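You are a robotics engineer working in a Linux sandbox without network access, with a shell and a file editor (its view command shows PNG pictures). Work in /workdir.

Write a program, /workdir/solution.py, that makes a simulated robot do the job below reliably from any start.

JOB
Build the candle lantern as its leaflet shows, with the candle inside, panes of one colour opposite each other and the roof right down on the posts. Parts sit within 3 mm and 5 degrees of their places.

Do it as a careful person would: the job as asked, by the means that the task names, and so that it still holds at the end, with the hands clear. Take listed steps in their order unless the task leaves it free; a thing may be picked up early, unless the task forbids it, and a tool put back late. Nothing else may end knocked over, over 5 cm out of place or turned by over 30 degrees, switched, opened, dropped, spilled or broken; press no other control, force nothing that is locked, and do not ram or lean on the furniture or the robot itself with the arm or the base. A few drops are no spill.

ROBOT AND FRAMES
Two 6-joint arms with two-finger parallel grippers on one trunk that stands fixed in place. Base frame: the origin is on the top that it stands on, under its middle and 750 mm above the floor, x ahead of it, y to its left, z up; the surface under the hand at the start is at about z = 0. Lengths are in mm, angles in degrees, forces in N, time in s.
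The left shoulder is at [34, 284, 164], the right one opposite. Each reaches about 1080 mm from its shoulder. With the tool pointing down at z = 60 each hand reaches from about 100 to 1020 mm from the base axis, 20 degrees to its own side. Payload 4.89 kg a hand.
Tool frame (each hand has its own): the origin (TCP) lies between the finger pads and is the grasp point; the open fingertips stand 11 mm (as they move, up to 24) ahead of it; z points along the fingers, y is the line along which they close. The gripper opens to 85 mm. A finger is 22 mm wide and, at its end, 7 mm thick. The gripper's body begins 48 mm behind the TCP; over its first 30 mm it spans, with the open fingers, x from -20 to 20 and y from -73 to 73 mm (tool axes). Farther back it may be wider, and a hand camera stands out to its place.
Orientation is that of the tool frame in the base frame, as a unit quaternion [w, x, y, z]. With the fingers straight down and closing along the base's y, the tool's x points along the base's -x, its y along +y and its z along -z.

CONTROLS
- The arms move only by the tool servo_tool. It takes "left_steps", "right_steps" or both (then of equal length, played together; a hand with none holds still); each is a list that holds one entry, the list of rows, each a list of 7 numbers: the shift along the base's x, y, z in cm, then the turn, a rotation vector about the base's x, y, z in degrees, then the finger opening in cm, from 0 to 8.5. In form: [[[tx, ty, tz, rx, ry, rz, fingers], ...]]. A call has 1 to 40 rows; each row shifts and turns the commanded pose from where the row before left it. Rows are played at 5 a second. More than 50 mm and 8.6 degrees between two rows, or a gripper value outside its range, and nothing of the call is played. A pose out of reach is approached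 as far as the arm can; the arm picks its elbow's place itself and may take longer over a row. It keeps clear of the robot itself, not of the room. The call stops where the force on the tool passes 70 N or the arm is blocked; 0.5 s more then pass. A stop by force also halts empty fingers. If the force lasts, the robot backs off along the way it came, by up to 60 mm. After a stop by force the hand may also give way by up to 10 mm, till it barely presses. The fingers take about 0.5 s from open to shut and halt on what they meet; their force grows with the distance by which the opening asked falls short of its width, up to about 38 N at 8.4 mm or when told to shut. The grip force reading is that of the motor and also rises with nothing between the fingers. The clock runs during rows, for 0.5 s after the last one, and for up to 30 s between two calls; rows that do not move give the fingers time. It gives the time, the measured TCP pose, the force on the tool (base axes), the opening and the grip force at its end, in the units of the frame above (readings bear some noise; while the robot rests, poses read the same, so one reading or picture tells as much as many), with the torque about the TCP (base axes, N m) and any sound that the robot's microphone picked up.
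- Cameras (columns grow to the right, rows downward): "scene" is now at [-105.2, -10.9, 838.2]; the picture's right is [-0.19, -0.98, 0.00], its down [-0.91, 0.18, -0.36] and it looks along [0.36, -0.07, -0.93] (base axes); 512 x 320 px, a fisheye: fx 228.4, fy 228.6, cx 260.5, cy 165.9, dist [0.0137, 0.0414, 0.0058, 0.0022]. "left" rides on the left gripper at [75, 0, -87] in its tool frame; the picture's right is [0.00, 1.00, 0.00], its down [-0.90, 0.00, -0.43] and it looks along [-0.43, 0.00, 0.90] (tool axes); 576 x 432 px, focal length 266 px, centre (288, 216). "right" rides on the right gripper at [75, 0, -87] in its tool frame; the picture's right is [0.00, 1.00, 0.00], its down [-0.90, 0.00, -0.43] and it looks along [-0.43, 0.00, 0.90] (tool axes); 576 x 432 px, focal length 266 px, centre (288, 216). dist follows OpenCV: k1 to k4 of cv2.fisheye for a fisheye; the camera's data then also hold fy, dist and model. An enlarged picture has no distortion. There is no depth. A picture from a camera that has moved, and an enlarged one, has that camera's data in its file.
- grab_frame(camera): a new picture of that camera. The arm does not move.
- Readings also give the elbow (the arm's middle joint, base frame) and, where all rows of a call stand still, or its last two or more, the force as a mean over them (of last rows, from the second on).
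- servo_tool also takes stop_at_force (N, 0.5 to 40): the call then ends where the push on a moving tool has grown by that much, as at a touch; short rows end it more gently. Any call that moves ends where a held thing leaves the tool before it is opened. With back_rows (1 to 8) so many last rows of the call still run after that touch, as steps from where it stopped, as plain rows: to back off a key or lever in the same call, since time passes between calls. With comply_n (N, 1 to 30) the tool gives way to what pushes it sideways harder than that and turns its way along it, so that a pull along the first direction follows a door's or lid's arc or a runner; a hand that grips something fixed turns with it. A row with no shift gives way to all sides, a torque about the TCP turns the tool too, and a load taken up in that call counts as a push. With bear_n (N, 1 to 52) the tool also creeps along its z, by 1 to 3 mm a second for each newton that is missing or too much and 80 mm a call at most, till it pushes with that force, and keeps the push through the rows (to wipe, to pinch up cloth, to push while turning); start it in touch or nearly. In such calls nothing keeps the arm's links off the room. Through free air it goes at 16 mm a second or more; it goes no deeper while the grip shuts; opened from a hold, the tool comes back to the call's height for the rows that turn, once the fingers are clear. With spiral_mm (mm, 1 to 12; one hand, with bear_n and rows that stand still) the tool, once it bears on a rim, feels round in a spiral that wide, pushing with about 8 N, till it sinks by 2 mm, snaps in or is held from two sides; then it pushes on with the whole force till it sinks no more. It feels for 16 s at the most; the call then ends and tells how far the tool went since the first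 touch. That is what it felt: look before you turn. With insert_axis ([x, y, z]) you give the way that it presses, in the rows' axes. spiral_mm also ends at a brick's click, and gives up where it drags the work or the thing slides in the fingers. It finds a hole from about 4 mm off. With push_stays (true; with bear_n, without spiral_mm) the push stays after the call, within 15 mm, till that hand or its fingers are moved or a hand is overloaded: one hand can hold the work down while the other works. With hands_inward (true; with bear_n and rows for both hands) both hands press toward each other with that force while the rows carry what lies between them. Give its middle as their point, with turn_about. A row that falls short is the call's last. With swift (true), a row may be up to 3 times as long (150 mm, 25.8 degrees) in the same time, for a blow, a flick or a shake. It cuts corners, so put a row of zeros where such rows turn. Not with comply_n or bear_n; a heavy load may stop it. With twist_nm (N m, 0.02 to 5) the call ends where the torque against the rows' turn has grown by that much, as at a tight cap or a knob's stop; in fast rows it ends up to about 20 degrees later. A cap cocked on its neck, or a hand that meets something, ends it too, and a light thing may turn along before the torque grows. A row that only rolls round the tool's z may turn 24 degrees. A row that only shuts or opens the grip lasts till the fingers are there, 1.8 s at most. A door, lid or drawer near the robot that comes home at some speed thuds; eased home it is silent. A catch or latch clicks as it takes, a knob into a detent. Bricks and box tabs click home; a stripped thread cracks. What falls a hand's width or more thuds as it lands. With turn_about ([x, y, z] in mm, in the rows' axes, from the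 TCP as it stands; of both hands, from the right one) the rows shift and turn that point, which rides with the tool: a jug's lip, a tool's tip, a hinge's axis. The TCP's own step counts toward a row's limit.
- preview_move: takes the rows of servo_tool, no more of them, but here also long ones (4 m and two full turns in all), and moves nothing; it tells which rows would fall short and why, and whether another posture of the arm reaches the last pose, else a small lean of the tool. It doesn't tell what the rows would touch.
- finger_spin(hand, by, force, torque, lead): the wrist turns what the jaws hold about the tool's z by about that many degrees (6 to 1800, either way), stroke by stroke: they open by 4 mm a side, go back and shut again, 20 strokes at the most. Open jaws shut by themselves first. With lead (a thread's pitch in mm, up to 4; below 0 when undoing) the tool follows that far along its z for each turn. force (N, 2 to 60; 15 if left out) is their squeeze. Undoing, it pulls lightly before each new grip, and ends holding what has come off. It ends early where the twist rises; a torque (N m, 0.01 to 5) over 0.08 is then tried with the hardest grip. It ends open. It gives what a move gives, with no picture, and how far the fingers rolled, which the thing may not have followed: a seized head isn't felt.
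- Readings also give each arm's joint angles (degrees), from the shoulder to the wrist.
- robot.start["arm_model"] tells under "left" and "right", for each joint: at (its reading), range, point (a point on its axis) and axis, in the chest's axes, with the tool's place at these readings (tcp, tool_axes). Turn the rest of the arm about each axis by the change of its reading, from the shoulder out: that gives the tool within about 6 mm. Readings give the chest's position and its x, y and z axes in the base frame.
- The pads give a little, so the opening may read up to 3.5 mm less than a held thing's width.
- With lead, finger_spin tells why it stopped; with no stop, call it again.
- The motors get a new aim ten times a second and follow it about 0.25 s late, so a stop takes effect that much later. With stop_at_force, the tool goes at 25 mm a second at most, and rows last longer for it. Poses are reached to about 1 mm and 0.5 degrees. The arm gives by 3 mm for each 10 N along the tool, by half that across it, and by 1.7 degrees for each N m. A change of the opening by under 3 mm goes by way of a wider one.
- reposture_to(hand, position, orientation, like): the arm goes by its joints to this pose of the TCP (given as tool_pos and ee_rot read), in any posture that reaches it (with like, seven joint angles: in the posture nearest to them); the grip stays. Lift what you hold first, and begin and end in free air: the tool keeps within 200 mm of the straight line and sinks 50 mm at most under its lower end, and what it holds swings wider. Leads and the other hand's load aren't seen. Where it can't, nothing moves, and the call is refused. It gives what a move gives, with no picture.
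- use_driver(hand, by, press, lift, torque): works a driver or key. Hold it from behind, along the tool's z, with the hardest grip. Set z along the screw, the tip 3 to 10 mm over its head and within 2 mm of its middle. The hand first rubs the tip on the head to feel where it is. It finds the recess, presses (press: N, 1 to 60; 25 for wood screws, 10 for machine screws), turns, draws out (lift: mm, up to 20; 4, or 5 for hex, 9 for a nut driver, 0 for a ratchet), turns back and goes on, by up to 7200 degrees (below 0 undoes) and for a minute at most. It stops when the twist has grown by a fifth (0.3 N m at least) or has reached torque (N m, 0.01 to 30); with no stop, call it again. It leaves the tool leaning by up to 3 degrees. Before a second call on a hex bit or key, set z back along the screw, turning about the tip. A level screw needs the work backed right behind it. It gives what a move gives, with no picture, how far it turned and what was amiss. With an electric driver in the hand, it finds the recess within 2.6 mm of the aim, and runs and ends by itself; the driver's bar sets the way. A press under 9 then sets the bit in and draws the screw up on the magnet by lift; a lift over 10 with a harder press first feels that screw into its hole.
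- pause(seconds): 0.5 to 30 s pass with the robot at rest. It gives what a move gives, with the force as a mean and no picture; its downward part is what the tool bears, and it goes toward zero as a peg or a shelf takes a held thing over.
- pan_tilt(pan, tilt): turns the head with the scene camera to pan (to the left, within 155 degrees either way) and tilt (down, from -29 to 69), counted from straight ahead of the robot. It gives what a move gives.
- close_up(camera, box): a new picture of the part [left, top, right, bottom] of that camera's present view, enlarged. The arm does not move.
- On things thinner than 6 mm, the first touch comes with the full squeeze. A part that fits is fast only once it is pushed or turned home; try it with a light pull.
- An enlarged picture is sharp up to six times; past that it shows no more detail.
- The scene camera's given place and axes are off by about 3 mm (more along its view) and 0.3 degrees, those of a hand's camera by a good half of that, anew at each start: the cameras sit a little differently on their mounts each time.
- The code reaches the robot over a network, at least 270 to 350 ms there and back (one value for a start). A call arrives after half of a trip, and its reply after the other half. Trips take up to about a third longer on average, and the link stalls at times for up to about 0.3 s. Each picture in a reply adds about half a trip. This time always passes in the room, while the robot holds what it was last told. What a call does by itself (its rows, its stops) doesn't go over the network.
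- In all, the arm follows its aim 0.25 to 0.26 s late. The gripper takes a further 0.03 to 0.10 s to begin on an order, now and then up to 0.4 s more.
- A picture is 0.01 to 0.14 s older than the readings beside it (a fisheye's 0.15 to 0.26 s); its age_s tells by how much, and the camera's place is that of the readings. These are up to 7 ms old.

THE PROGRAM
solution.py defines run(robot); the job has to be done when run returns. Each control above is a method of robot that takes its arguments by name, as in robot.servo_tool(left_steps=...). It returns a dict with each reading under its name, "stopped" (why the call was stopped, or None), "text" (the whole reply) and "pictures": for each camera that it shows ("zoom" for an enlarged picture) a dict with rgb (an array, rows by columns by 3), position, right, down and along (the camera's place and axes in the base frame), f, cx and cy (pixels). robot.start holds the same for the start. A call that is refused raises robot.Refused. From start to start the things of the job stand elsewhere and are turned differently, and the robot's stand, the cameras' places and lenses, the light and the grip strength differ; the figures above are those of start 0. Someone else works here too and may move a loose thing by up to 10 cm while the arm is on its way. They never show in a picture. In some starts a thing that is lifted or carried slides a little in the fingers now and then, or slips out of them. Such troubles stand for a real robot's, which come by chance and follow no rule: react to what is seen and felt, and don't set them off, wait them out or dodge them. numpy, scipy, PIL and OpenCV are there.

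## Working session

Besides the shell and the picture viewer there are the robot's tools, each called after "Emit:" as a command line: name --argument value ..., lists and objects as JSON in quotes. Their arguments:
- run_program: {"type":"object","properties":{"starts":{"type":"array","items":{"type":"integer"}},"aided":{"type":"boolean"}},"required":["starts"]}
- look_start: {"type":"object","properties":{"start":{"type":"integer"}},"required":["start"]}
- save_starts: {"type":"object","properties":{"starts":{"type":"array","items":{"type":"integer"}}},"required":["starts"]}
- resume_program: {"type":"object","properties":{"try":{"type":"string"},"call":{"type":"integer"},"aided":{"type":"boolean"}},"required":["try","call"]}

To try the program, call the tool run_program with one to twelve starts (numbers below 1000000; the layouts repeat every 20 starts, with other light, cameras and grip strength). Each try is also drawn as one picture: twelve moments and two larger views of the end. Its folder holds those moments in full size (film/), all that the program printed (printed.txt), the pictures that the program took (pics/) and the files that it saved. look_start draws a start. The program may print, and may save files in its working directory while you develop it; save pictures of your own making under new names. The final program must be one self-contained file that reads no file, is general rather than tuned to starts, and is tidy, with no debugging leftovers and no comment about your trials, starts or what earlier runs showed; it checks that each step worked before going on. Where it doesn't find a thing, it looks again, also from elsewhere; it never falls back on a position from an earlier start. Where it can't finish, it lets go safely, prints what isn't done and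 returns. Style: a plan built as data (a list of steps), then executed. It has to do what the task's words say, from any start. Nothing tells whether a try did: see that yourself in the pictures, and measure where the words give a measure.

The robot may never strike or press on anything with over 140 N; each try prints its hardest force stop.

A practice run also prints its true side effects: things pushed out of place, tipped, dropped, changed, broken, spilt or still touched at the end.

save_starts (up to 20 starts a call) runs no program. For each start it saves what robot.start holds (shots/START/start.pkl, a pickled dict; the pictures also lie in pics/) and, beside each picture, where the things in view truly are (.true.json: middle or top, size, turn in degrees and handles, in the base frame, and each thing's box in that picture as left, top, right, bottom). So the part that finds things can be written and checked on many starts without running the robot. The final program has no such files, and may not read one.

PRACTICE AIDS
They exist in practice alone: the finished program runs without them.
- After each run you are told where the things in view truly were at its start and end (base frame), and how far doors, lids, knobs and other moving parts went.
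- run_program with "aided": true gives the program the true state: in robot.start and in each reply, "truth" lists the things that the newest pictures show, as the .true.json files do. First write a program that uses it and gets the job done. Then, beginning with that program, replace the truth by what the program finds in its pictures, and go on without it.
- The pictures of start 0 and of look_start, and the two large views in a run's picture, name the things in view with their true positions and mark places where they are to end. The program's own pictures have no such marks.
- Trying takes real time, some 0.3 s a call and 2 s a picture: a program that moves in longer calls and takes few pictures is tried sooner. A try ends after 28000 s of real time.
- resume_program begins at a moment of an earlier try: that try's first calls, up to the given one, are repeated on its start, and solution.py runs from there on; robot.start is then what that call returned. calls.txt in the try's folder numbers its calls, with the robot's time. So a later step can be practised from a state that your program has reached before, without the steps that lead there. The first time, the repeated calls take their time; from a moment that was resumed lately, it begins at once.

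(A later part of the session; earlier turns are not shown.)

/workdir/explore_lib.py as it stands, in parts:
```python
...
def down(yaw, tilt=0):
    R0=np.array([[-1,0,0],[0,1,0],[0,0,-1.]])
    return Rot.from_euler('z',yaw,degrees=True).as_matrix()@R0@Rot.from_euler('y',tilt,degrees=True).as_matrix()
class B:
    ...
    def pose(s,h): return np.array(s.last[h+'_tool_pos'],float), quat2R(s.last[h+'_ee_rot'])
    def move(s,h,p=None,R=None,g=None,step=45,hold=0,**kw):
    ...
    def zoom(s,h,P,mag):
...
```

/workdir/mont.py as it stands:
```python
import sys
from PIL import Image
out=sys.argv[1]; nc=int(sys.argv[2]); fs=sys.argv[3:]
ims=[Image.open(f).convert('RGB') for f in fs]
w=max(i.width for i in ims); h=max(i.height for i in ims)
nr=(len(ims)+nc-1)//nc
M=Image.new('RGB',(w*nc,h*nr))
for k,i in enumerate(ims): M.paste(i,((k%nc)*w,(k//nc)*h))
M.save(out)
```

View /workdir/pics/a.png

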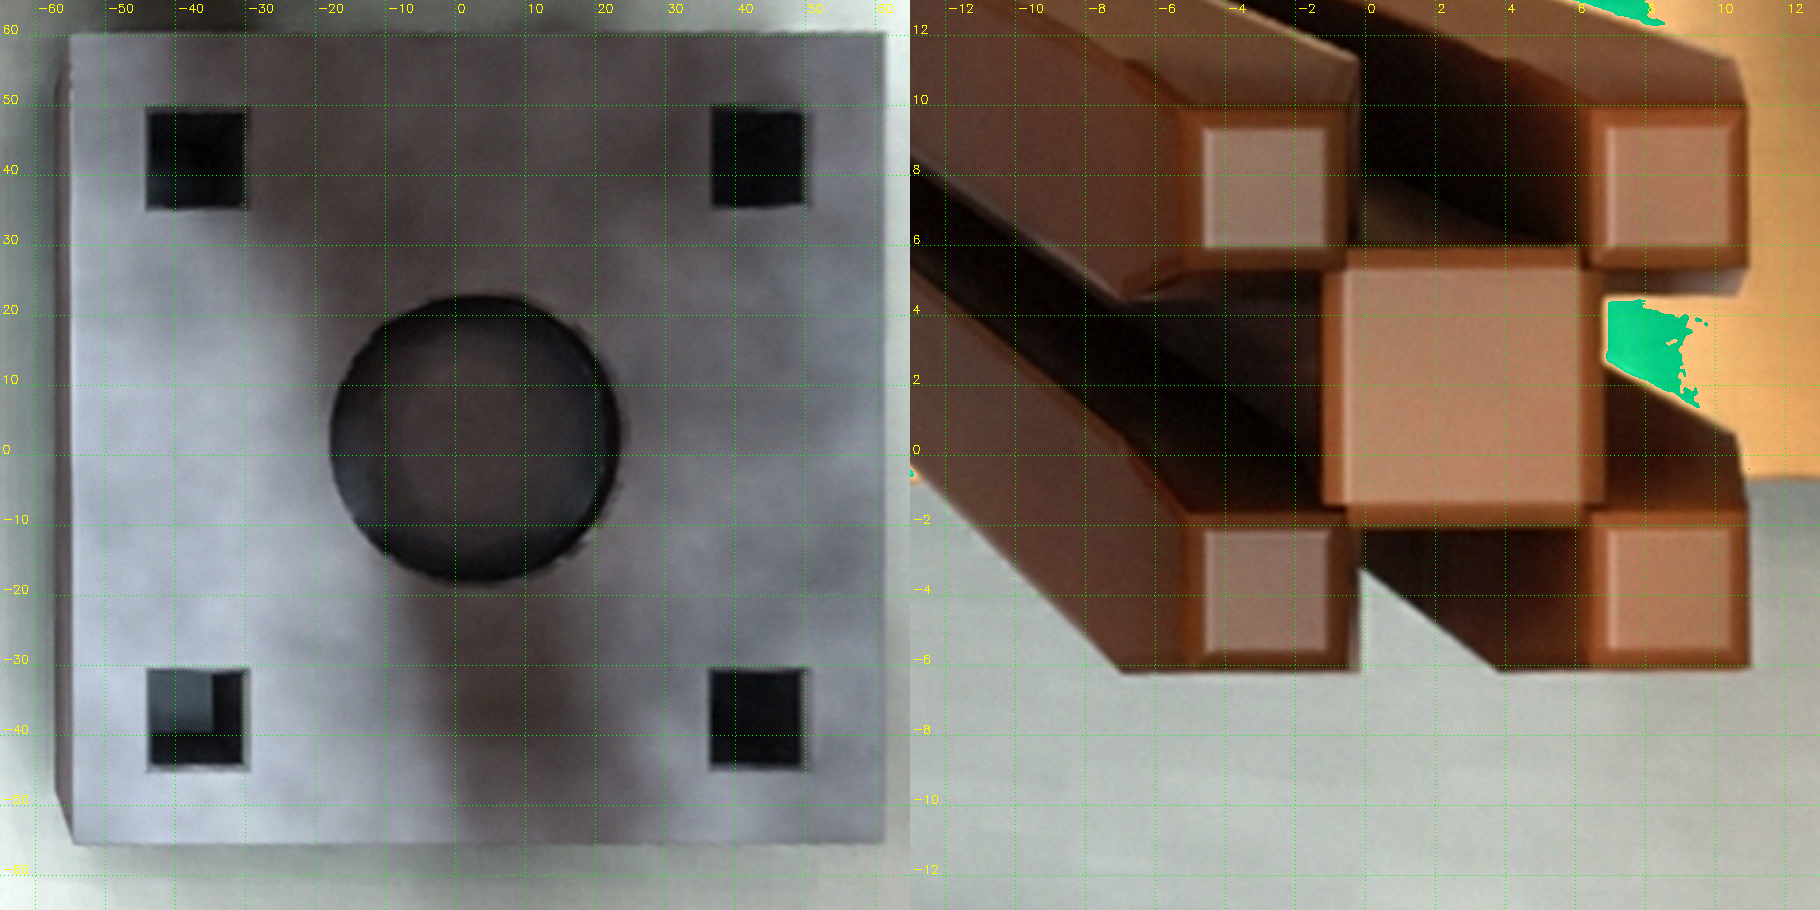

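```bash
cd /workdir; cat explore_lib.py > solution.py; cat >> solution.py <<'E'
def run(robot):
    b=B(robot)
    out=[]
    for h,P in (('left',[313,-35,150]),('right',[313,-35,150])):
        for yaw,dz,tilt in ((0,0,0),(-90,0,0),(-170,0,0),(-90,-60,0),(0,-60,0),(90,-60,0),(90,0,0),(90,80,0)):
            if h=='right': yaw=-yaw
            r=b.move(h,np.array(P)+[0,0,dz],down(yaw,tilt),hold=2)
            z=b.zoom(h,[313,-35,28],2 if dz>=0 else 1.6)
            p,R=b.pose(h)
            print('   off tool',np.round(R.T@(z['position']-p),2),np.round(R.T@z['along'],4),np.round(R.T@z['right'],4),r[h+'_joint angles'])
            out.append((h,p,R,z,r[h+'_joint angles']))
        b.move(h,[400,250 if h=='left' else -300,330],down(0))
    pickle.dump(out,open('cal.pkl','wb'))
E
```

```text
(no output)
```

Emit:
run_program --starts '[0]'

```text
start 0: the program ran to its end; ended at 71 s after 50 calls; force stops 0; side effects: none; picture: runs/005_start0/film.png
truly, at the start (base frame, mm): lantern base middle [313.0, -35.0, 14.0], turned 158.0 degrees; lantern post middle [357.0, 99.0, 69.0], turned -91.0 degrees; lantern post middle [358.0, 159.0, 69.0], turned -91.0 degrees; lantern post middle [298.0, 159.0, 69.0], turned -91.0 degrees; lantern post middle [297.0, 99.0, 69.0], turned -91.0 degrees; lantern pane middle [225.0, -298.0, 56.0], turned -82.0 degrees; lantern pane middle [320.0, -286.0, 56.0], turned -82.0 degrees; lantern pane middle [272.0, -292.0, 56.0], turned -82.0 degrees; lantern candle middle [188.0, -136.0, 28.0], turned -6.0 degrees; lantern roof middle [154.0, 138.0, 32.0], turned 171.0 degrees; wick rod middle [369.0, 366.0, 71.0], turned 90.0 degrees; lantern leaflet middle [595.0, -35.0, 133.0], turned -89.0 degrees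; wick rod middle [313.0, 368.0, 71.0], turned 90.0 degrees; wick rod middle [367.0, 422.0, 71.0], turned 90.0 degrees; post block middle [328.0, 129.0, 14.0], turned -91.0 degrees; rod block middle [340.0, 395.0, 20.0], turned -90.0 degrees
truly, at the end (base frame, mm): lantern base middle [313.0, -35.0, 14.0], turned 158.0 degrees; lantern post middle [357.0, 99.0, 69.0], turned -91.0 degrees; lantern post middle [358.0, 159.0, 69.0], turned -91.0 degrees; lantern post middle [298.0, 159.0, 69.0], turned -91.0 degrees; lantern post middle [297.0, 99.0, 69.0], turned -91.0 degrees; lantern pane middle [177.0, -305.0, 56.0], turned -82.0 degrees; lantern pane middle [225.0, -298.0, 56.0], turned -82.0 degrees; lantern pane middle [320.0, -286.0, 56.0], turned -82.0 degrees; lantern pane middle [272.0, -292.0, 56.0], turned -82.0 degrees; lantern candle middle [188.0, -136.0, 28.0], turned -6.0 degrees; lantern roof middle [154.0, 138.0, 32.0], turned 171.0 degrees; wick rod middle [313.0, 368.0, 71.0], turned 90.0 degrees; post block middle [328.0, 129.0, 14.0], turned -91.0 degrees; rod block middle [340.0, 395.0, 20.0], turned -90.0 degrees; pane block middle [248.0, -295.0, 13.0], turned -82.0 degrees; thumb nut middle [220.0, 420.0, 8.0], turned 90.0 degrees
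0.] got [396.9 251.6 331.7] dR [-0.34  0.11  0.34] F [0.6, -0.5, -0.4] T [0.02, 0.05, 0.0] w 84.9 0.0 t 34.9 None [] 2.2s
right -> [313. -35. 150.] got [314.8 -34.4 150.6] dR [0. 0. 0.] F [0.7, -0.5, 1.1] T [0.0, 0.03, 0.04] w 85.2 0.0 t 38.4 None [] 3.3s
   off tool [ 76.1   0.  -87.7] [-0.4307  0.0015  0.9025] [ 0.001   1.     -0.0012] [39.7, 0.4, 0.0, 119.6, 120.0, 90.0, 39.7]
right -> [313. -35. 150.] got [311.6 -36.4 149.7] dR [ 0.    0.16 -0.08] F [-0.2, -0.6, -0.7] T [0.03, -0.02, -0.03] w 85.2 0.1 t 43.0 None [] 2.8s
   off tool [ 74.9    0.94 -87.8 ] [-4.319e-01 -6.000e-04  9.020e-01] [-7.e-04  1.e+00  4.e-04] [39.7, 0.0, 0.0, 120.1, 120.0, 89.9, -50.2]
right -> [313. -35. 150.] got [311.5 -35.4 149.7] dR [ 0.1  -0.12  0.02] F [0.2, -0.6, 0.2] T [0.05, 0.01, -0.01] w 85.2 0.0 t 47.4 None [] 2.7s
   off tool [ 7.442e+01  4.000e-02 -8.767e+01] [-0.4304 -0.0014  0.9026] [8.0e-04 1.0e+00 1.9e-03] [39.8, 0.0, 0.0, 120.2, 120.4, 90.0, -130.2]
right -> [313. -35.  90.] got [313.1 -34.9  91.2] dR [ 0.16 -0.    0.16] F [-0.5, -0.9, 0.0] T [-0.01, 0.03, -0.01] w 85.2 0.2 t 51.9 None [] 3.4s
   off tool [ 75.25   1.01 -87.41] [-0.4321 -0.0011  0.9017] [1.0e-04 1.0e+00 1.3e-03] [39.7, 5.6, 0.0, 124.8, 130.6, 89.8, -50.4]
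right -> [313. -35.  90.] got [314.1 -35.6  89.8] dR [0.11 0.11 0.11] F [-0.6, -0.1, -1.5] T [0.01, 0.01, 0.02] w 85.2 0.0 t 56.5 None [] 3.1s
   off tool [ 76.07   0.33 -87.55] [-0.4312  0.0014  0.9022] [ 9.0e-04  1.0e+00 -1.2e-03] [39.6, 5.8, 0.0, 124.8, 130.6, 89.9, 39.5]
right -> [313. -35.  90.] got [312.2 -34.1  89.4] dR [ 0.    0.   -0.16] F [-0.6, -0.3, 0.3] T [-0.02, -0.02, 0.02] w 85.2 0.0 t 61.1 None [] 3.3s
   off tool [ 75.4   -1.11 -87.8 ] [-0.4287  0.0019  0.9034] [ 0.0018  1.     -0.0012] [39.9, 5.9, 0.0, 124.8, 130.7, 90.0, 130.1]
right -> [313. -35. 150.] got [312.  -35.6 149.6] dR [ 0.    0.   -0.16] F [0.1, -0.1, -0.2] T [0.0, 0.01, -0.01] w 85.2 0.1 t 63.7 None [] 1.4s
   off tool [ 75.    -0.81 -87.6 ] [-0.4289  0.0013  0.9034] [ 1.8e-03  1.0e+00 -6.0e-04] [39.8, 0.1, 0.0, 120.1, 120.3, 90.0, 129.9]
right -> [313. -35. 230.] got [314.3 -35.2 230.3] dR [ 0.    0.   -0.16] F [0.2, -0.6, 0.6] T [-0.01, 0.0, -0.02] w 85.2 0.0 t 66.5 None [] 1.4s
   off tool [ 75.1   -1.11 -87.4 ] [-0.4289  0.0018  0.9034] [ 0.0022  1.     -0.001 ] [39.7, -4.5, 0.0, 111.6, 107.2, 90.0, 129.8]
right -> [ 400. -300.  330.] got [ 398.7 -300.7  330.6] dR [ 0.23 -0.11  0.34] F [0.0, -0.1, -0.5] T [-0.03, 0.01, 0.02] w 85.2 0.0 t 70.7 None [] 2.4s
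```

```bash
cd /workdir; head -34 runs/005_start0/printed.txt | cut -c1-190; ls runs/005_start0; python3 mont.py pics/a.png 4 $(ls runs/005_start0/pics/*zoom*.png); python3 -c "
from PIL import Image
i=Image.open('pics/a.png'); i.resize((i.width*3//4,i.height*3//4)).save('pics/a.png')"
```

```text
left -> [313. -35. 150.] got [313.2 -33.6 147.8] dR [0. 0. 0.] F [0.0, -1.0, 0.4] T [0.02, 0.01, 0.0] w 84.9 0.1 t 2.9 None [] 2.4s
   off tool [ 74.3  -0.2 -88.2] [-0.4309  0.0014  0.9024] [ 9.e-04  1.e+00 -1.e-03] [45.9, 8.4, 0.0, 111.4, 119.8, 90.0, 45.9]
left -> [313. -35. 150.] got [312.8 -36.5 151.7] dR [-0.    0.16 -0.  ] F [-0.1, 0.0, 0.5] T [0.0, -0.02, 0.02] w 84.9 0.1 t 7.6 None [] 2.8s
   off tool [ 74.7    0.35 -88.2 ] [-0.4294  0.0015  0.9031] [ 0.0013  1.     -0.001 ] [46.1, 8.4, 0.0, 110.7, 119.0, 89.9, -43.9]
left -> [313. -35. 150.] got [313.4 -34.8 150.1] dR [-0.1  -0.12  0.21] F [0.5, -0.5, 0.8] T [0.0, -0.02, -0.01] w 84.9 0.1 t 12.0 None [] 3.5s
   off tool [ 75.62   0.37 -88.26] [-4.290e-01 -6.000e-04  9.033e-01] [0.0012 1.     0.0012] [46.0, 8.3, 0.0, 111.2, 119.6, 90.1, -123.8]
left -> [313. -35.  90.] got [313.4 -34.3  90.6] dR [-0.24  0.08 -0.16] F [-0.1, -0.3, 0.8] T [-0.03, 0.03, -0.02] w 84.9 0.0 t 16.2 None [] 3.2s
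   off tool [ 74.73   0.76 -88.52] [-4.282e-01  7.000e-04  9.036e-01] [ 5.e-04  1.e+00 -5.e-04] [45.8, 13.1, 0.0, 115.6, 128.8, 89.8, -44.3]
left -> [313. -35.  90.] got [313.3 -35.9  90.6] dR [0.   0.23 0.  ] F [-1.2, 0.0, 0.7] T [0.02, -0.02, 0.01] w 84.9 0.0 t 20.9 None [] 2.9s
   off tool [ 74.45   0.   -88.3 ] [-4.306e-01  7.000e-04  9.026e-01] [ 3.e-04  1.e+00 -6.e-04] [46.0, 13.3, 0.0, 115.3, 128.5, 89.8, 46.0]
left -> [313. -35.  90.] got [313.6 -34.9  90. ] dR [0.   0.16 0.  ] F [-0.9, -0.8, -1.1] T [0.01, 0.02, -0.01] w 84.9 0.0 t 25.5 None [] 2.4s
   off tool [ 75.4   -0.75 -88.1 ] [-0.4312 -0.0015  0.9022] [-2.0e-04  1.0e+00  1.5e-03] [45.9, 13.3, 0.0, 115.5, 128.7, 89.9, 135.9]
left -> [313. -35. 150.] got [312.5 -35.6 151. ] dR [ 0.    0.16 -0.16] F [-1.2, -0.6, -0.6] T [0.03, -0.01, -0.03] w 84.9 0.0 t 28.1 None [] 1.8s
   off tool [ 75.6   -0.56 -88.1 ] [-4.313e-01  3.000e-04  9.022e-01] [0.0027 1.     0.0011] [46.1, 8.3, 0.0, 110.9, 119.1, 89.9, 136.0]
left -> [313. -35. 230.] got [315.5 -35.8 229.3] dR [ 0.24 -0.24 -0.08] F [-0.2, 0.0, -0.1] T [0.02, -0.01, 0.01] w 84.9 0.0 t 30.7 None [] 1.7s
   off tool [ 75.43  -0.78 -88.02] [-4.319e-01  8.000e-04  9.019e-01] [ 1.1e-03  1.0e+00 -3.0e-04] [46.0, 4.2, 0.0, 103.1, 107.3, 90.3, 136.0]
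left -> [400. 250. 330.] got [396.9 251.6 331.7] dR [-0.34  0.11  0.34] F [0.6, -0.5, -0.4] T [0.02, 0.05, 0.0] w 84.9 0.0 t 34.9 None [] 2.2s
right -> [313. -35. 150.] got [314.8 -34.4 150.6] dR [0. 0. 0.] F [0.7, -0.5, 1.1] T [0.0, 0.03, 0.04] w 85.2 0.0 t 38.4 None [] 3.3s
   off tool [ 76.1   0.  -87.7] [-0.4307  0.0015  0.9025] [ 0.001   1.     -0.0012] [39.7, 0.4, 0.0, 119.6, 120.0, 90.0, 39.7]
right -> [313. -35. 150.] got [311.6 -36.4 149.7] dR [ 0.    0.16 -0.08] F [-0.2, -0.6, -0.7] T [0.03, -0.02, -0.03] w 85.2 0.1 t 43.0 None [] 2.8s
   off tool [ 74.9    0.94 -87.8 ] [-4.319e-01 -6.000e-04  9.020e-01] [-7.e-04  1.e+00  4.e-04] [39.7, 0.0, 0.0, 120.1, 120.0, 89.9, -50.2]
right -> [313. -35. 150.] got [311.5 -35.4 149.7] dR [ 0.1  -0.12  0.02] F [0.2, -0.6, 0.2] T [0.05, 0.01, -0.01] w 85.2 0.0 t 47.4 None [] 2.7s
   off tool [ 7.442e+01  4.000e-02 -8.767e+01] [-0.4304 -0.0014  0.9026] [8.0e-04 1.0e+00 1.9e-03] [39.8, 0.0, 0.0, 120.2, 120.4, 90.0, -130.2]
right -> [313. -35.  90.] got [313.1 -34.9  91.2] dR [ 0.16 -0.    0.16] F [-0.5, -0.9, 0.0] T [-0.01, 0.03, -0.01] w 85.2 0.2 t 51.9 None [] 3.4s
   off tool [ 75.25   1.01 -87.41] [-0.4321 -0.0011  0.9017] [1.0e-04 1.0e+00 1.3e-03] [39.7, 5.6, 0.0, 124.8, 130.6, 89.8, -50.4]
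right -> [313. -35.  90.] got [314.1 -35.6  89.8] dR [0.11 0.11 0.11] F [-0.6, -0.1, -1.5] T [0.01, 0.01, 0.02] w 85.2 0.0 t 56.5 None [] 3.1s
   off tool [ 76.07   0.33 -87.55] [-0.4312  0.0014  0.9022] [ 9.0e-04  1.0e+00 -1.2e-03] [39.6, 5.8, 0.0, 124.8, 130.6, 89.9, 39.5]
right -> [313. -35.  90.] got [312.2 -34.1  89.4] dR [ 0.    0.   -0.16] F [-0.6, -0.3, 0.3] T [-0.02, -0.02, 0.02] w 85.2 0.0 t 61.1 None [] 3.3s
   off tool [ 75.4   -1.11 -87.8 ] [-0.4287  0.0019  0.9034] [ 0.0018  1.     -0.0012] [39.9, 5.9, 0.0, 124.8, 130.7, 90.0, 130.1]
right -> [313. -35. 150.] got [312.  -35.6 149.6] dR [ 0.    0.   -0.16] F [0.1, -0.1, -0.2] T [0.0, 0.01, -0.01] w 85.2 0.1 t 63.7 None [] 1.4s
   off tool [ 75.    -0.81 -87.6 ] [-0.4289  0.0013  0.9034] [ 1.8e-03  1.0e+00 -6.0e-04] [39.8, 0.1, 0.0, 120.1, 120.3, 90.0, 129.9]
right -> [313. -35. 230.] got [314.3 -35.2 230.3] dR [ 0.    0.   -0.16] F [0.2, -0.6, 0.6] T [-0.01, 0.0, -0.02] w 85.2 0.0 t 66.5 None [] 1.4s
   off tool [ 75.1   -1.11 -87.4 ] [-0.4289  0.0018  0.9034] [ 0.0022  1.     -0.001 ] [39.7, -4.5, 0.0, 111.6, 107.2, 90.0, 129.8]
right -> [ 400. -300.  330.] got [ 398.7 -300.7  330.6] dR [ 0.23 -0.11  0.34] F [0.0, -0.1, -0.5] T [-0.03, 0.01, 0.02] w 85.2 0.0 t 70.7 None [] 2.4s
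cal.pkl
calls.txt
film
film.png
pics
printed.txt
solution.py
```

View /workdir/pics/a.png

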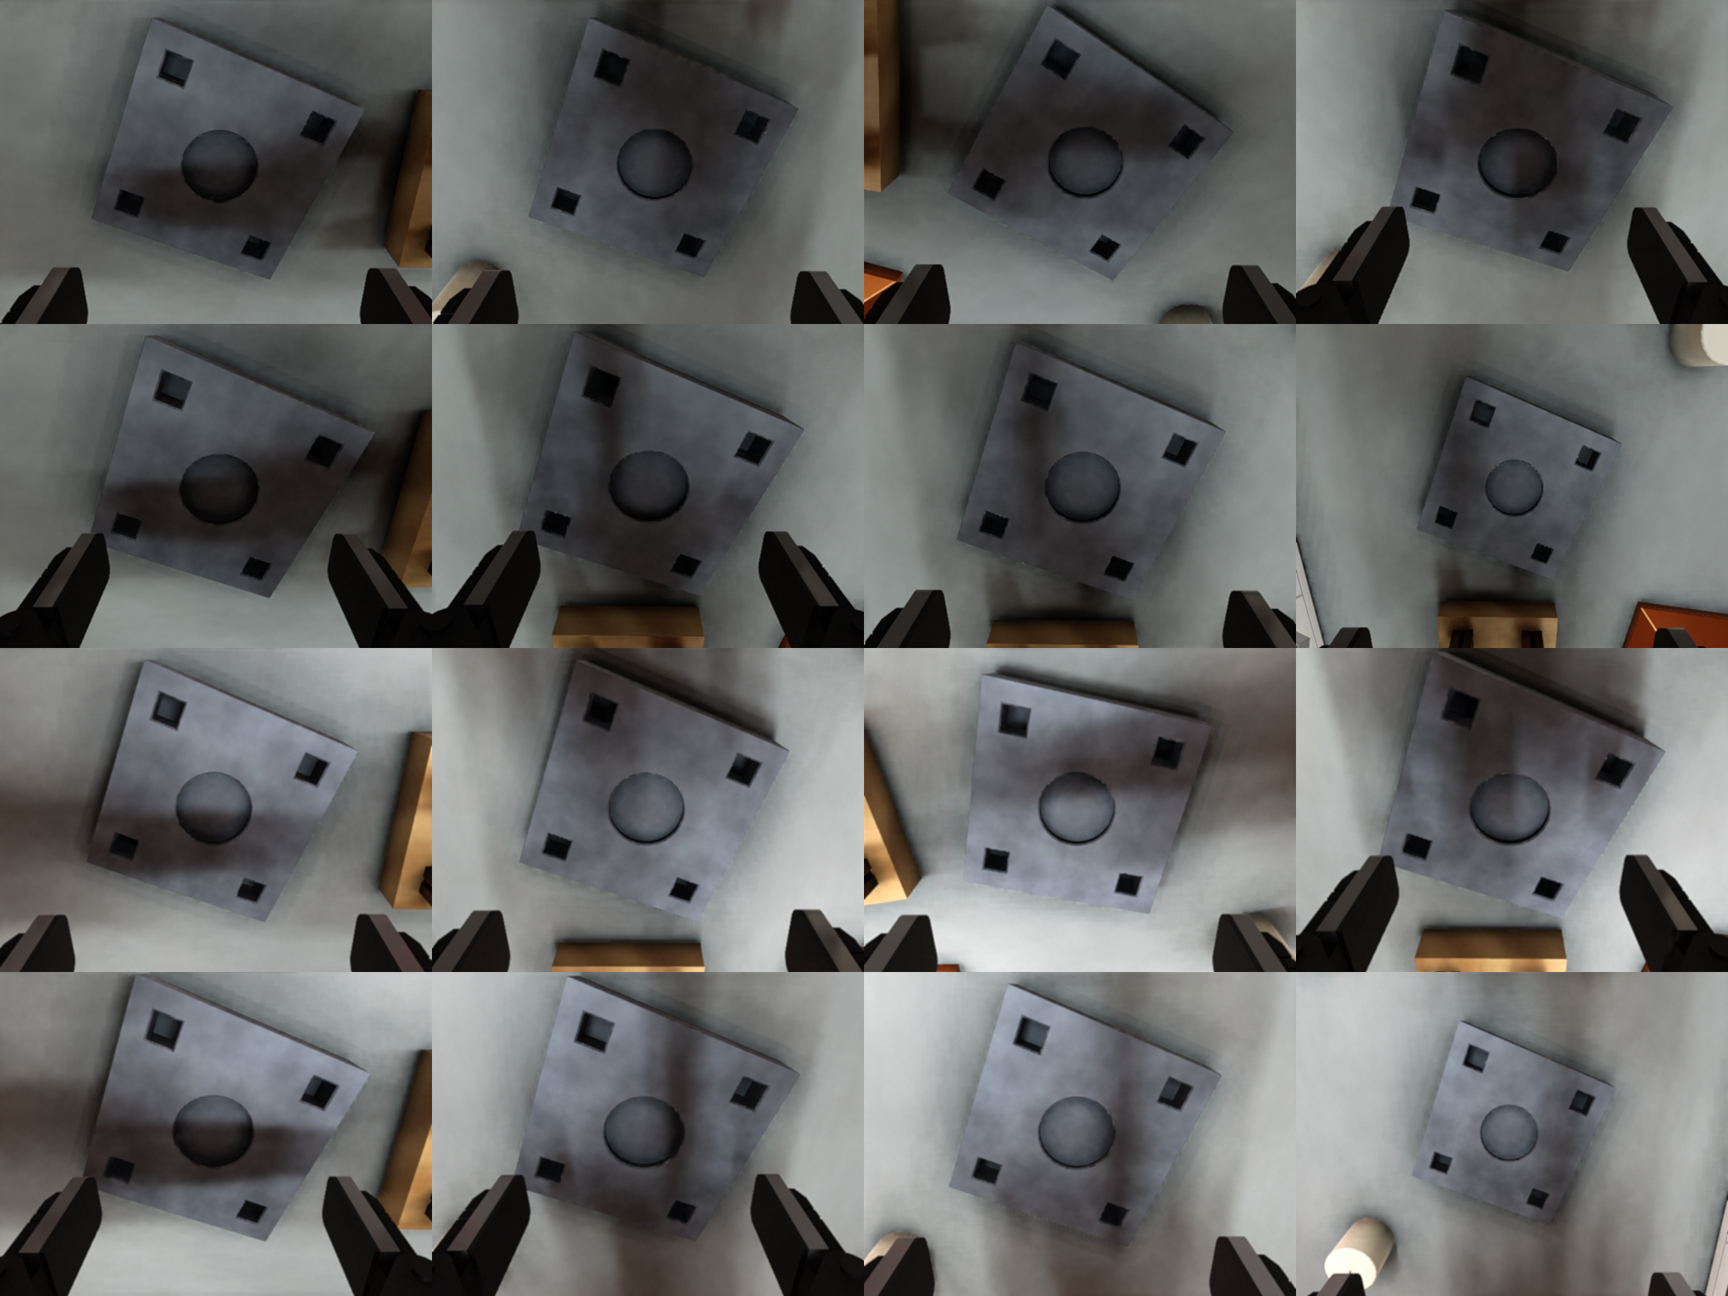

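```bash
cd /workdir; cat explore_lib.py > solution.py; cat >> solution.py <<'E'
def run(robot):
    b=B(robot)
    def raw(h,rows,**kw):
        r=robot.servo_tool(**{h+'_steps':[rows]},**kw); b.last.update(r)
        print('raw',rows[0],len(rows),r[h+'_tool_pos'],r[h+'_ee_rot'],r['t'],r[h+'_joint angles'])
    b.move('left',[313,-35,90],down(-22))
    for k in range(3): raw('left',[[0,0,0,0,0,0,8.5]])
    for k in range(5): raw('left',[[0.03,0,0,0,0,0,8.5]])
    for k in range(5): raw('left',[[-0.03,0,0,0,0,0,8.5]])
    for k in range(4): raw('left',[[0,0.1,0,0,0,0,8.5]])
    for k in range(4): raw('left',[[0,0,-0.5,0,0,0,8.5]])
    for k in range(4): raw('left',[[0,0,0.5,0,0,0,8.5]]*4)
    for k in range(4): raw('left',[[0,0,-0.5,0,0,0,8.5]]*4)
    Rz=Rot.from_euler('z',-22,degrees=True).as_matrix()
    b.zoom('left',np.array([313,-35,28])+Rz@[-40+3,-40+2,0],6)
    b.zoom('left',np.array([313,-35,28])+Rz@[40+3,40+2,0],6)
    b.zoom('left',np.array([313,-35,28]),4)
    b.move('left',[313,-35,200],down(-1),g=40)
    b.move('left',[297.3,99,200],down(-1))
    b.move('left',[297.3,99,112],down(-1),step=20)
    b.move('left',g=0,hold=3)
    b.move('left',[297.3,99,200],down(-1),step=20)
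    b.zoom('left',[297.3,99,140],2)
    b.move('left',[330,0,300],down(0))
    b.move('right',[330,-200,190],down(90,-55))
    b.zoom('right',[330,0,250],2.2)
    b.zoom('right',[330,0,205],6)
    b.move('right',[330,-250,300],down(90,0))
    b.move('left',[297.3,99,200],down(-1))
    b.move('left',[297.3,99,140],down(-1))
    b.move('left',[297.3,99,110],down(-1),step=5,stop_at_force=10)
    b.move('left',g=50,hold=3)
    b.move('left',[297.3,99,200],down(-1))
    b.move('left',[154,138,200],down(-9))
    b.move('left',[154,138,55],down(-9),step=25)
    b.move('left',g=0,hold=3)
    b.move('left',[154,138,250],down(-9),step=25)
    b.zoom('left',[154,138,230],1.2)
    b.move('left',[330,30,300],Rot.from_euler('x',-60,degrees=True).as_matrix()@down(0))
    b.move('right',[330,-170,210],down(90,-70))
    b.zoom('right',[330,-10,275],2)
    b.zoom('right',[375,-30,315],6)
    b.zoom('right',[285,10,240],6)
E
```

```text
(no output)
```

Emit:
run_program --starts '[0]' --aided true

```text
start 0: the program ran to its end; ended at 85 s after 69 calls; force stops 0; side effects: la pane0 is still touched; la roof is still touched; picture: runs/006_start0/film.png
truly, at the start (base frame, mm): lantern base middle [313.0, -35.0, 14.0], turned 158.0 degrees; lantern post middle [357.0, 99.0, 69.0], turned -91.0 degrees; lantern post middle [358.0, 159.0, 69.0], turned -91.0 degrees; lantern post middle [298.0, 159.0, 69.0], turned -91.0 degrees; lantern post middle [297.0, 99.0, 69.0], turned -91.0 degrees; lantern pane middle [225.0, -298.0, 56.0], turned -82.0 degrees; lantern pane middle [320.0, -286.0, 56.0], turned -82.0 degrees; lantern pane middle [272.0, -292.0, 56.0], turned -82.0 degrees; lantern candle middle [188.0, -136.0, 28.0], turned -6.0 degrees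; lantern roof middle [154.0, 138.0, 32.0], turned 171.0 degrees; wick rod middle [369.0, 366.0, 71.0], turned 90.0 degrees; lantern leaflet middle [595.0, -35.0, 133.0], turned -89.0 degrees; wick rod middle [313.0, 368.0, 71.0], turned 90.0 degrees; wick rod middle [367.0, 422.0, 71.0], turned 90.0 degrees; post block middle [328.0, 129.0, 14.0], turned -91.0 degrees; rod block middle [340.0, 395.0, 20.0], turned -90.0 degrees
truly, at the end (base frame, mm): lantern base middle [313.0, -35.0, 14.0], turned 158.0 degrees; lantern post middle [357.0, 98.0, 69.0], turned -91.0 degrees; lantern post middle [358.0, 158.0, 69.0], turned -91.0 degrees; lantern post middle [298.0, 158.0, 69.0], turned -91.0 degrees; lantern post middle [297.0, 98.0, 69.0], turned -91.0 degrees; lantern pane middle [225.0, -299.0, 56.0], turned -82.0 degrees; lantern pane middle [320.0, -286.0, 56.0], turned -82.0 degrees; lantern pane middle [273.0, -292.0, 56.0], turned -82.0 degrees; lantern candle middle [188.0, -136.0, 28.0], turned -6.0 degrees; lantern roof middle [331.0, 7.0, 287.0], turned 180.0 degrees; pane block middle [249.0, -295.0, 13.0], turned -82.0 degrees; post block middle [327.0, 128.0, 14.0], turned -91.0 degrees; lantern leaflet middle [595.0, -35.0, 133.0], turned -89.0 degrees; wick rod middle [369.0, 366.0, 71.0], turned 90.0 degrees; wick rod middle [313.0, 368.0, 71.0], turned 90.0 degrees; wick rod middle [311.0, 422.0, 71.0], turned 90.0 degrees
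 -> [296.5  98.1 111.7] got [296.8  98.1 113.2] dR [-0.12 -0.11 -0.  ] F [-0.5, 0.5, 1.8] T [0.03, 0.0, 0.02] w 18.1 38.1 t 47.0 None [] 3.6s
left -> [297.3  99.  200. ] got [297.5  99.8 199.1] dR [ 0.23  0.11 -0.26] F [0.9, -0.7, -0.5] T [0.02, 0.03, -0.03] w 18.1 37.8 t 48.8 None [] 2.7s
left -> [330.   0. 300.] got [329.9  -1.9 300.1] dR [ 0.11 -0.11  0.34] F [-0.6, 0.2, 0.1] T [0.01, 0.0, -0.03] w 18.1 37.4 t 51.5 None [] 3.5s
right -> [ 330. -200.  190.] got [ 330.6 -200.8  191.4] dR [ 0.2  -0.33  0.1 ] F [0.3, 0.0, 0.7] T [0.02, 0.0, -0.02] w 85.2 0.1 t 54.9 None [] 5.9s
right -> [ 330. -250.  300.] got [ 329.9 -248.   298.5] dR [ 0.    0.   -0.08] F [0.1, -0.4, 0.6] T [0.04, -0.01, -0.04] w 85.2 0.0 t 59.2 None [] 4.8s
left -> [297.3  99.  200. ] got [297.8 101.5 200.5] dR [-0.   -0.11 -0.03] F [0.0, -0.7, 0.6] T [0.03, 0.04, -0.02] w 18.1 37.8 t 60.8 None [] 3.1s
left -> [297.3  99.  140. ] got [299.7  99.7 140.4] dR [-0.23 -0.11 -0.03] F [0.1, 0.6, 0.8] T [0.01, -0.02, 0.02] w 18.1 37.5 t 62.1 None [] 2.0s
left -> [297.3  99.  110. ] got [297.2  97.5 119.1] dR [ 0.12  0.34 -0.03] F [0.8, 0.4, 1.3] T [0.06, -0.06, 0.05] w 18.1 37.6 t 64.3 stopped in row 7 (left hand): the force on the tool changed by as much as was asked; the commanded pose now lies on the row's line, as far along as the tool got [] 4.3s
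left -> [297.2  97.5 119.1] got [296.1  97.7 119. ] dR [-0.   -0.11 -0.  ] F [0.1, 0.6, 0.1] T [0.02, -0.01, 0.01] w 50.1 0.1 t 66.2 None [] 3.2s
left -> [297.3  99.  200. ] got [297.  100.5 199.1] dR [-0.23 -0.11  0.08] F [0.6, 0.0, 1.2] T [0.0, 0.02, -0.02] w 50.1 0.0 t 67.4 None [] 1.3s
left -> [154. 138. 200.] got [153.9 136.9 200.9] dR [ 0.11 -0.01  0.17] F [0.2, 0.1, 0.0] T [0.03, 0.01, 0.01] w 50.1 0.1 t 69.2 None [] 1.8s
left -> [154. 138.  55.] got [154.8 136.3  53.9] dR [ 0.25  0.21 -0.18] F [-0.3, 1.6, 0.2] T [-0.02, -0.04, 0.0] w 50.1 0.1 t 71.3 None [] 1.8s
left -> [154.8 136.3  53.9] got [155.3 135.4  59.6] dR [-0.37 -0.31 -0.11] F [-1.5, -1.3, 14.5] T [0.03, -0.1, 0.13] w 26.0 35.8 t 73.5 None [] 3.4s
left -> [154. 138. 250.] got [150.8 139.8 244.2] dR [0.24 0.1  0.17] F [1.0, -1.0, -2.1] T [0.0, -0.02, 0.01] w 26.0 35.7 t 76.0 None [] 2.9s
left -> [330.  30. 300.] got [331.9  31.2 300.3] dR [-0.   -0.11 -0.2 ] F [-0.6, 0.1, -1.1] T [0.06, -0.03, 0.04] w 26.0 35.6 t 79.4 None [] 4.1s
right -> [ 330. -170.  210.] got [ 330.4 -170.1  210.6] dR [-0.22 -0.07 -0.05] F [-0.6, 0.2, 0.5] T [-0.03, 0.05, -0.02] w 85.2 0.0 t 82.0 None [] 3.9s
```

```bash
cd /workdir; head -36 runs/006_start0/printed.txt | cut -c1-190;  python3 mont.py pics/a.png 3 $(ls runs/006_start0/pics/*zoom*.png); ls runs/006_start0/pics/*zoom*.png
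```

```text
left -> [313. -35.  90.] got [313.  -33.9  87.2] dR [0.47 0.03 0.1 ] F [0.1, 1.4, 0.5] T [0.01, 0.02, 0.0] w 84.9 0.1 t 2.6 None [] 1.8s
raw [0, 0, 0, 0, 0, 0, 8.5] 1 [313.4, -33.6, 87.5] [-0.001, 0.19, 0.982, 0.001] 3.6 [45.9, 13.5, 0.0, 115.7, 129.0, 90.0, 24.0]
raw [0, 0, 0, 0, 0, 0, 8.5] 1 [313.4, -33.6, 87.4] [-0.001, 0.19, 0.982, 0.001] 4.6 [45.9, 13.5, 0.0, 115.7, 129.0, 90.0, 24.0]
raw [0, 0, 0, 0, 0, 0, 8.5] 1 [313.5, -33.5, 87.4] [-0.001, 0.19, 0.982, 0.001] 5.7 [45.9, 13.5, 0.0, 115.7, 129.0, 90.0, 24.0]
raw [0.03, 0, 0, 0, 0, 0, 8.5] 1 [313.5, -33.6, 88.4] [-0.001, 0.19, 0.982, 0.001] 6.7 [45.9, 13.4, 0.0, 115.6, 128.8, 90.0, 24.0]
raw [0.03, 0, 0, 0, 0, 0, 8.5] 1 [314.4, -33.6, 88.4] [-0.001, 0.19, 0.982, 0.001] 7.7 [45.8, 13.5, 0.0, 115.5, 128.8, 90.0, 23.9]
raw [0.03, 0, 0, 0, 0, 0, 8.5] 1 [314.3, -35.0, 89.4] [-0.001, 0.19, 0.982, 0.001] 8.8 [45.9, 13.5, 0.0, 115.4, 128.6, 90.0, 24.0]
raw [0.03, 0, 0, 0, 0, 0, 8.5] 1 [314.4, -35.0, 89.4] [-0.001, 0.19, 0.982, 0.001] 9.8 [45.9, 13.5, 0.0, 115.4, 128.6, 90.0, 24.0]
raw [0.03, 0, 0, 0, 0, 0, 8.5] 1 [315.2, -35.0, 89.1] [-0.001, 0.19, 0.982, 0.001] 10.8 [45.8, 13.6, 0.0, 115.2, 128.6, 90.0, 23.9]
raw [-0.03, 0, 0, 0, 0, 0, 8.5] 1 [314.2, -35.0, 89.0] [-0.001, 0.19, 0.982, 0.001] 11.9 [45.9, 13.5, 0.0, 115.4, 128.7, 90.0, 24.0]
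raw [-0.03, 0, 0, 0, 0, 0, 8.5] 1 [314.2, -35.0, 88.9] [-0.001, 0.19, 0.982, 0.001] 12.9 [45.9, 13.5, 0.0, 115.4, 128.6, 90.0, 24.0]
raw [-0.03, 0, 0, 0, 0, 0, 8.5] 1 [314.2, -35.0, 88.9] [-0.001, 0.19, 0.982, 0.001] 13.9 [45.9, 13.5, 0.0, 115.4, 128.6, 90.0, 24.0]
raw [-0.03, 0, 0, 0, 0, 0, 8.5] 1 [314.2, -35.0, 88.9] [-0.001, 0.19, 0.982, 0.001] 15.0 [45.9, 13.5, 0.0, 115.4, 128.6, 90.0, 24.0]
raw [-0.03, 0, 0, 0, 0, 0, 8.5] 1 [314.2, -35.0, 88.9] [-0.001, 0.19, 0.982, 0.001] 16.0 [45.9, 13.5, 0.0, 115.4, 128.6, 90.0, 24.0]
raw [0, 0.1, 0, 0, 0, 0, 8.5] 1 [313.7, -33.6, 90.1] [-0.001, 0.19, 0.982, 0.001] 17.0 [45.9, 13.2, 0.0, 115.5, 128.5, 90.0, 24.0]
raw [0, 0.1, 0, 0, 0, 0, 8.5] 1 [313.7, -32.8, 90.0] [-0.001, 0.19, 0.982, 0.001] 18.1 [45.8, 13.1, 0.0, 115.6, 128.6, 90.0, 23.9]
raw [0, 0.1, 0, 0, 0, 0, 8.5] 1 [314.0, -31.6, 90.1] [-0.001, 0.19, 0.982, 0.001] 19.1 [45.7, 13.0, 0.0, 115.8, 128.6, 90.0, 23.8]
raw [0, 0.1, 0, 0, 0, 0, 8.5] 1 [314.3, -30.6, 89.8] [-0.001, 0.19, 0.982, 0.001] 20.1 [45.6, 13.0, 0.0, 115.9, 128.6, 90.0, 23.7]
raw [0, 0, -0.5, 0, 0, 0, 8.5] 1 [313.6, -30.5, 84.8] [-0.001, 0.19, 0.982, 0.001] 21.2 [45.6, 13.4, 0.0, 116.2, 129.4, 90.0, 23.7]
raw [0, 0, -0.5, 0, 0, 0, 8.5] 1 [312.7, -30.5, 80.1] [-0.001, 0.19, 0.982, 0.001] 22.2 [45.7, 13.8, 0.0, 116.6, 130.2, 90.0, 23.8]
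raw [0, 0, -0.5, 0, 0, 0, 8.5] 1 [313.1, -30.5, 74.1] [-0.001, 0.19, 0.982, 0.001] 23.2 [45.7, 14.4, 0.0, 116.9, 131.1, 90.0, 23.8]
raw [0, 0, -0.5, 0, 0, 0, 8.5] 1 [313.3, -29.6, 70.4] [-0.001, 0.19, 0.982, 0.001] 24.3 [45.6, 14.7, 0.0, 117.3, 131.8, 90.0, 23.7]
raw [0, 0, 0.5, 0, 0, 0, 8.5] 4 [313.8, -30.4, 90.2] [-0.001, 0.19, 0.982, 0.001] 25.9 [45.6, 12.9, 0.0, 115.9, 128.6, 90.0, 23.7]
raw [0, 0, 0.5, 0, 0, 0, 8.5] 4 [313.3, -31.2, 109.8] [-0.001, 0.19, 0.982, 0.001] 27.5 [45.7, 11.1, 0.0, 114.6, 125.5, 90.0, 23.8]
raw [0, 0, 0.5, 0, 0, 0, 8.5] 4 [313.0, -31.0, 128.6] [-0.001, 0.19, 0.982, 0.001] 29.2 [45.7, 9.6, 0.0, 113.1, 122.5, 90.0, 23.8]
raw [0, 0, 0.5, 0, 0, 0, 8.5] 4 [312.6, -31.2, 149.4] [-0.001, 0.19, 0.982, 0.001] 30.8 [45.7, 8.0, 0.0, 111.5, 119.3, 90.0, 23.8]
raw [0, 0, -0.5, 0, 0, 0, 8.5] 4 [313.2, -30.5, 129.4] [-0.001, 0.19, 0.982, 0.001] 32.4 [45.6, 9.5, 0.0, 113.2, 122.4, 90.0, 23.7]
raw [0, 0, -0.5, 0, 0, 0, 8.5] 4 [313.5, -29.7, 109.1] [-0.001, 0.19, 0.982, 0.001] 34.0 [45.6, 11.1, 0.0, 114.8, 125.7, 90.0, 23.6]
raw [0, 0, -0.5, 0, 0, 0, 8.5] 4 [313.6, -30.8, 89.7] [-0.001, 0.19, 0.982, 0.001] 35.7 [45.7, 13.0, 0.0, 115.9, 128.7, 90.0, 23.8]
raw [0, 0, -0.5, 0, 0, 0, 8.5] 4 [313.0, -30.8, 69.0] [-0.001, 0.19, 0.982, 0.001] 37.3 [45.7, 14.9, 0.0, 117.2, 132.0, 90.0, 23.8]
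left -> [313. -35. 200.] got [313.6 -34.4 200.6] dR [-0.23  0.   -0.03] F [-0.1, 0.5, 0.0] T [0.0, -0.02, 0.02] w 40.4 0.0 t 41.9 None [] 1.9s
left -> [297.3  99.  200. ] got [297.2  99.2 199.7] dR [-0.35 -0.23  0.2 ] F [0.0, -0.5, -0.1] T [-0.01, 0.0, -0.05] w 40.4 0.0 t 43.3 None [] 1.4s
left -> [297.3  99.  112. ] got [296.5  98.1 111.7] dR [ 0.35  0.23 -0.26] F [0.3, 0.0, 0.0] T [0.01, -0.01, 0.0] w 40.4 0.1 t 45.2 None [] 1.7s
left -> [296.5  98.1 111.7] got [296.8  98.1 113.2] dR [-0.12 -0.11 -0.  ] F [-0.5, 0.5, 1.8] T [0.03, 0.0, 0.02] w 18.1 38.1 t 47.0 None [] 3.6s
left -> [297.3  99.  200. ] got [297.5  99.8 199.1] dR [ 0.23  0.11 -0.26] F [0.9, -0.7, -0.5] T [0.02, 0.03, -0.03] w 18.1 37.8 t 48.8 None [] 2.7s
left -> [330.   0. 300.] got [329.9  -1.9 300.1] dR [ 0.11 -0.11  0.34] F [-0.6, 0.2, 0.1] T [0.01, 0.0, -0.03] w 18.1 37.4 t 51.5 None [] 3.5s
runs/006_start0/pics/038_zoom.png
runs/006_start0/pics/040_zoom.png
runs/006_start0/pics/043_zoom.png
runs/006_start0/pics/051_zoom.png
runs/006_start0/pics/056_zoom.png
runs/006_start0/pics/058_zoom.png
runs/006_start0/pics/073_zoom.png
runs/006_start0/pics/079_zoom.png
runs/006_start0/pics/081_zoom.png
runs/006_start0/pics/083_zoom.png
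```

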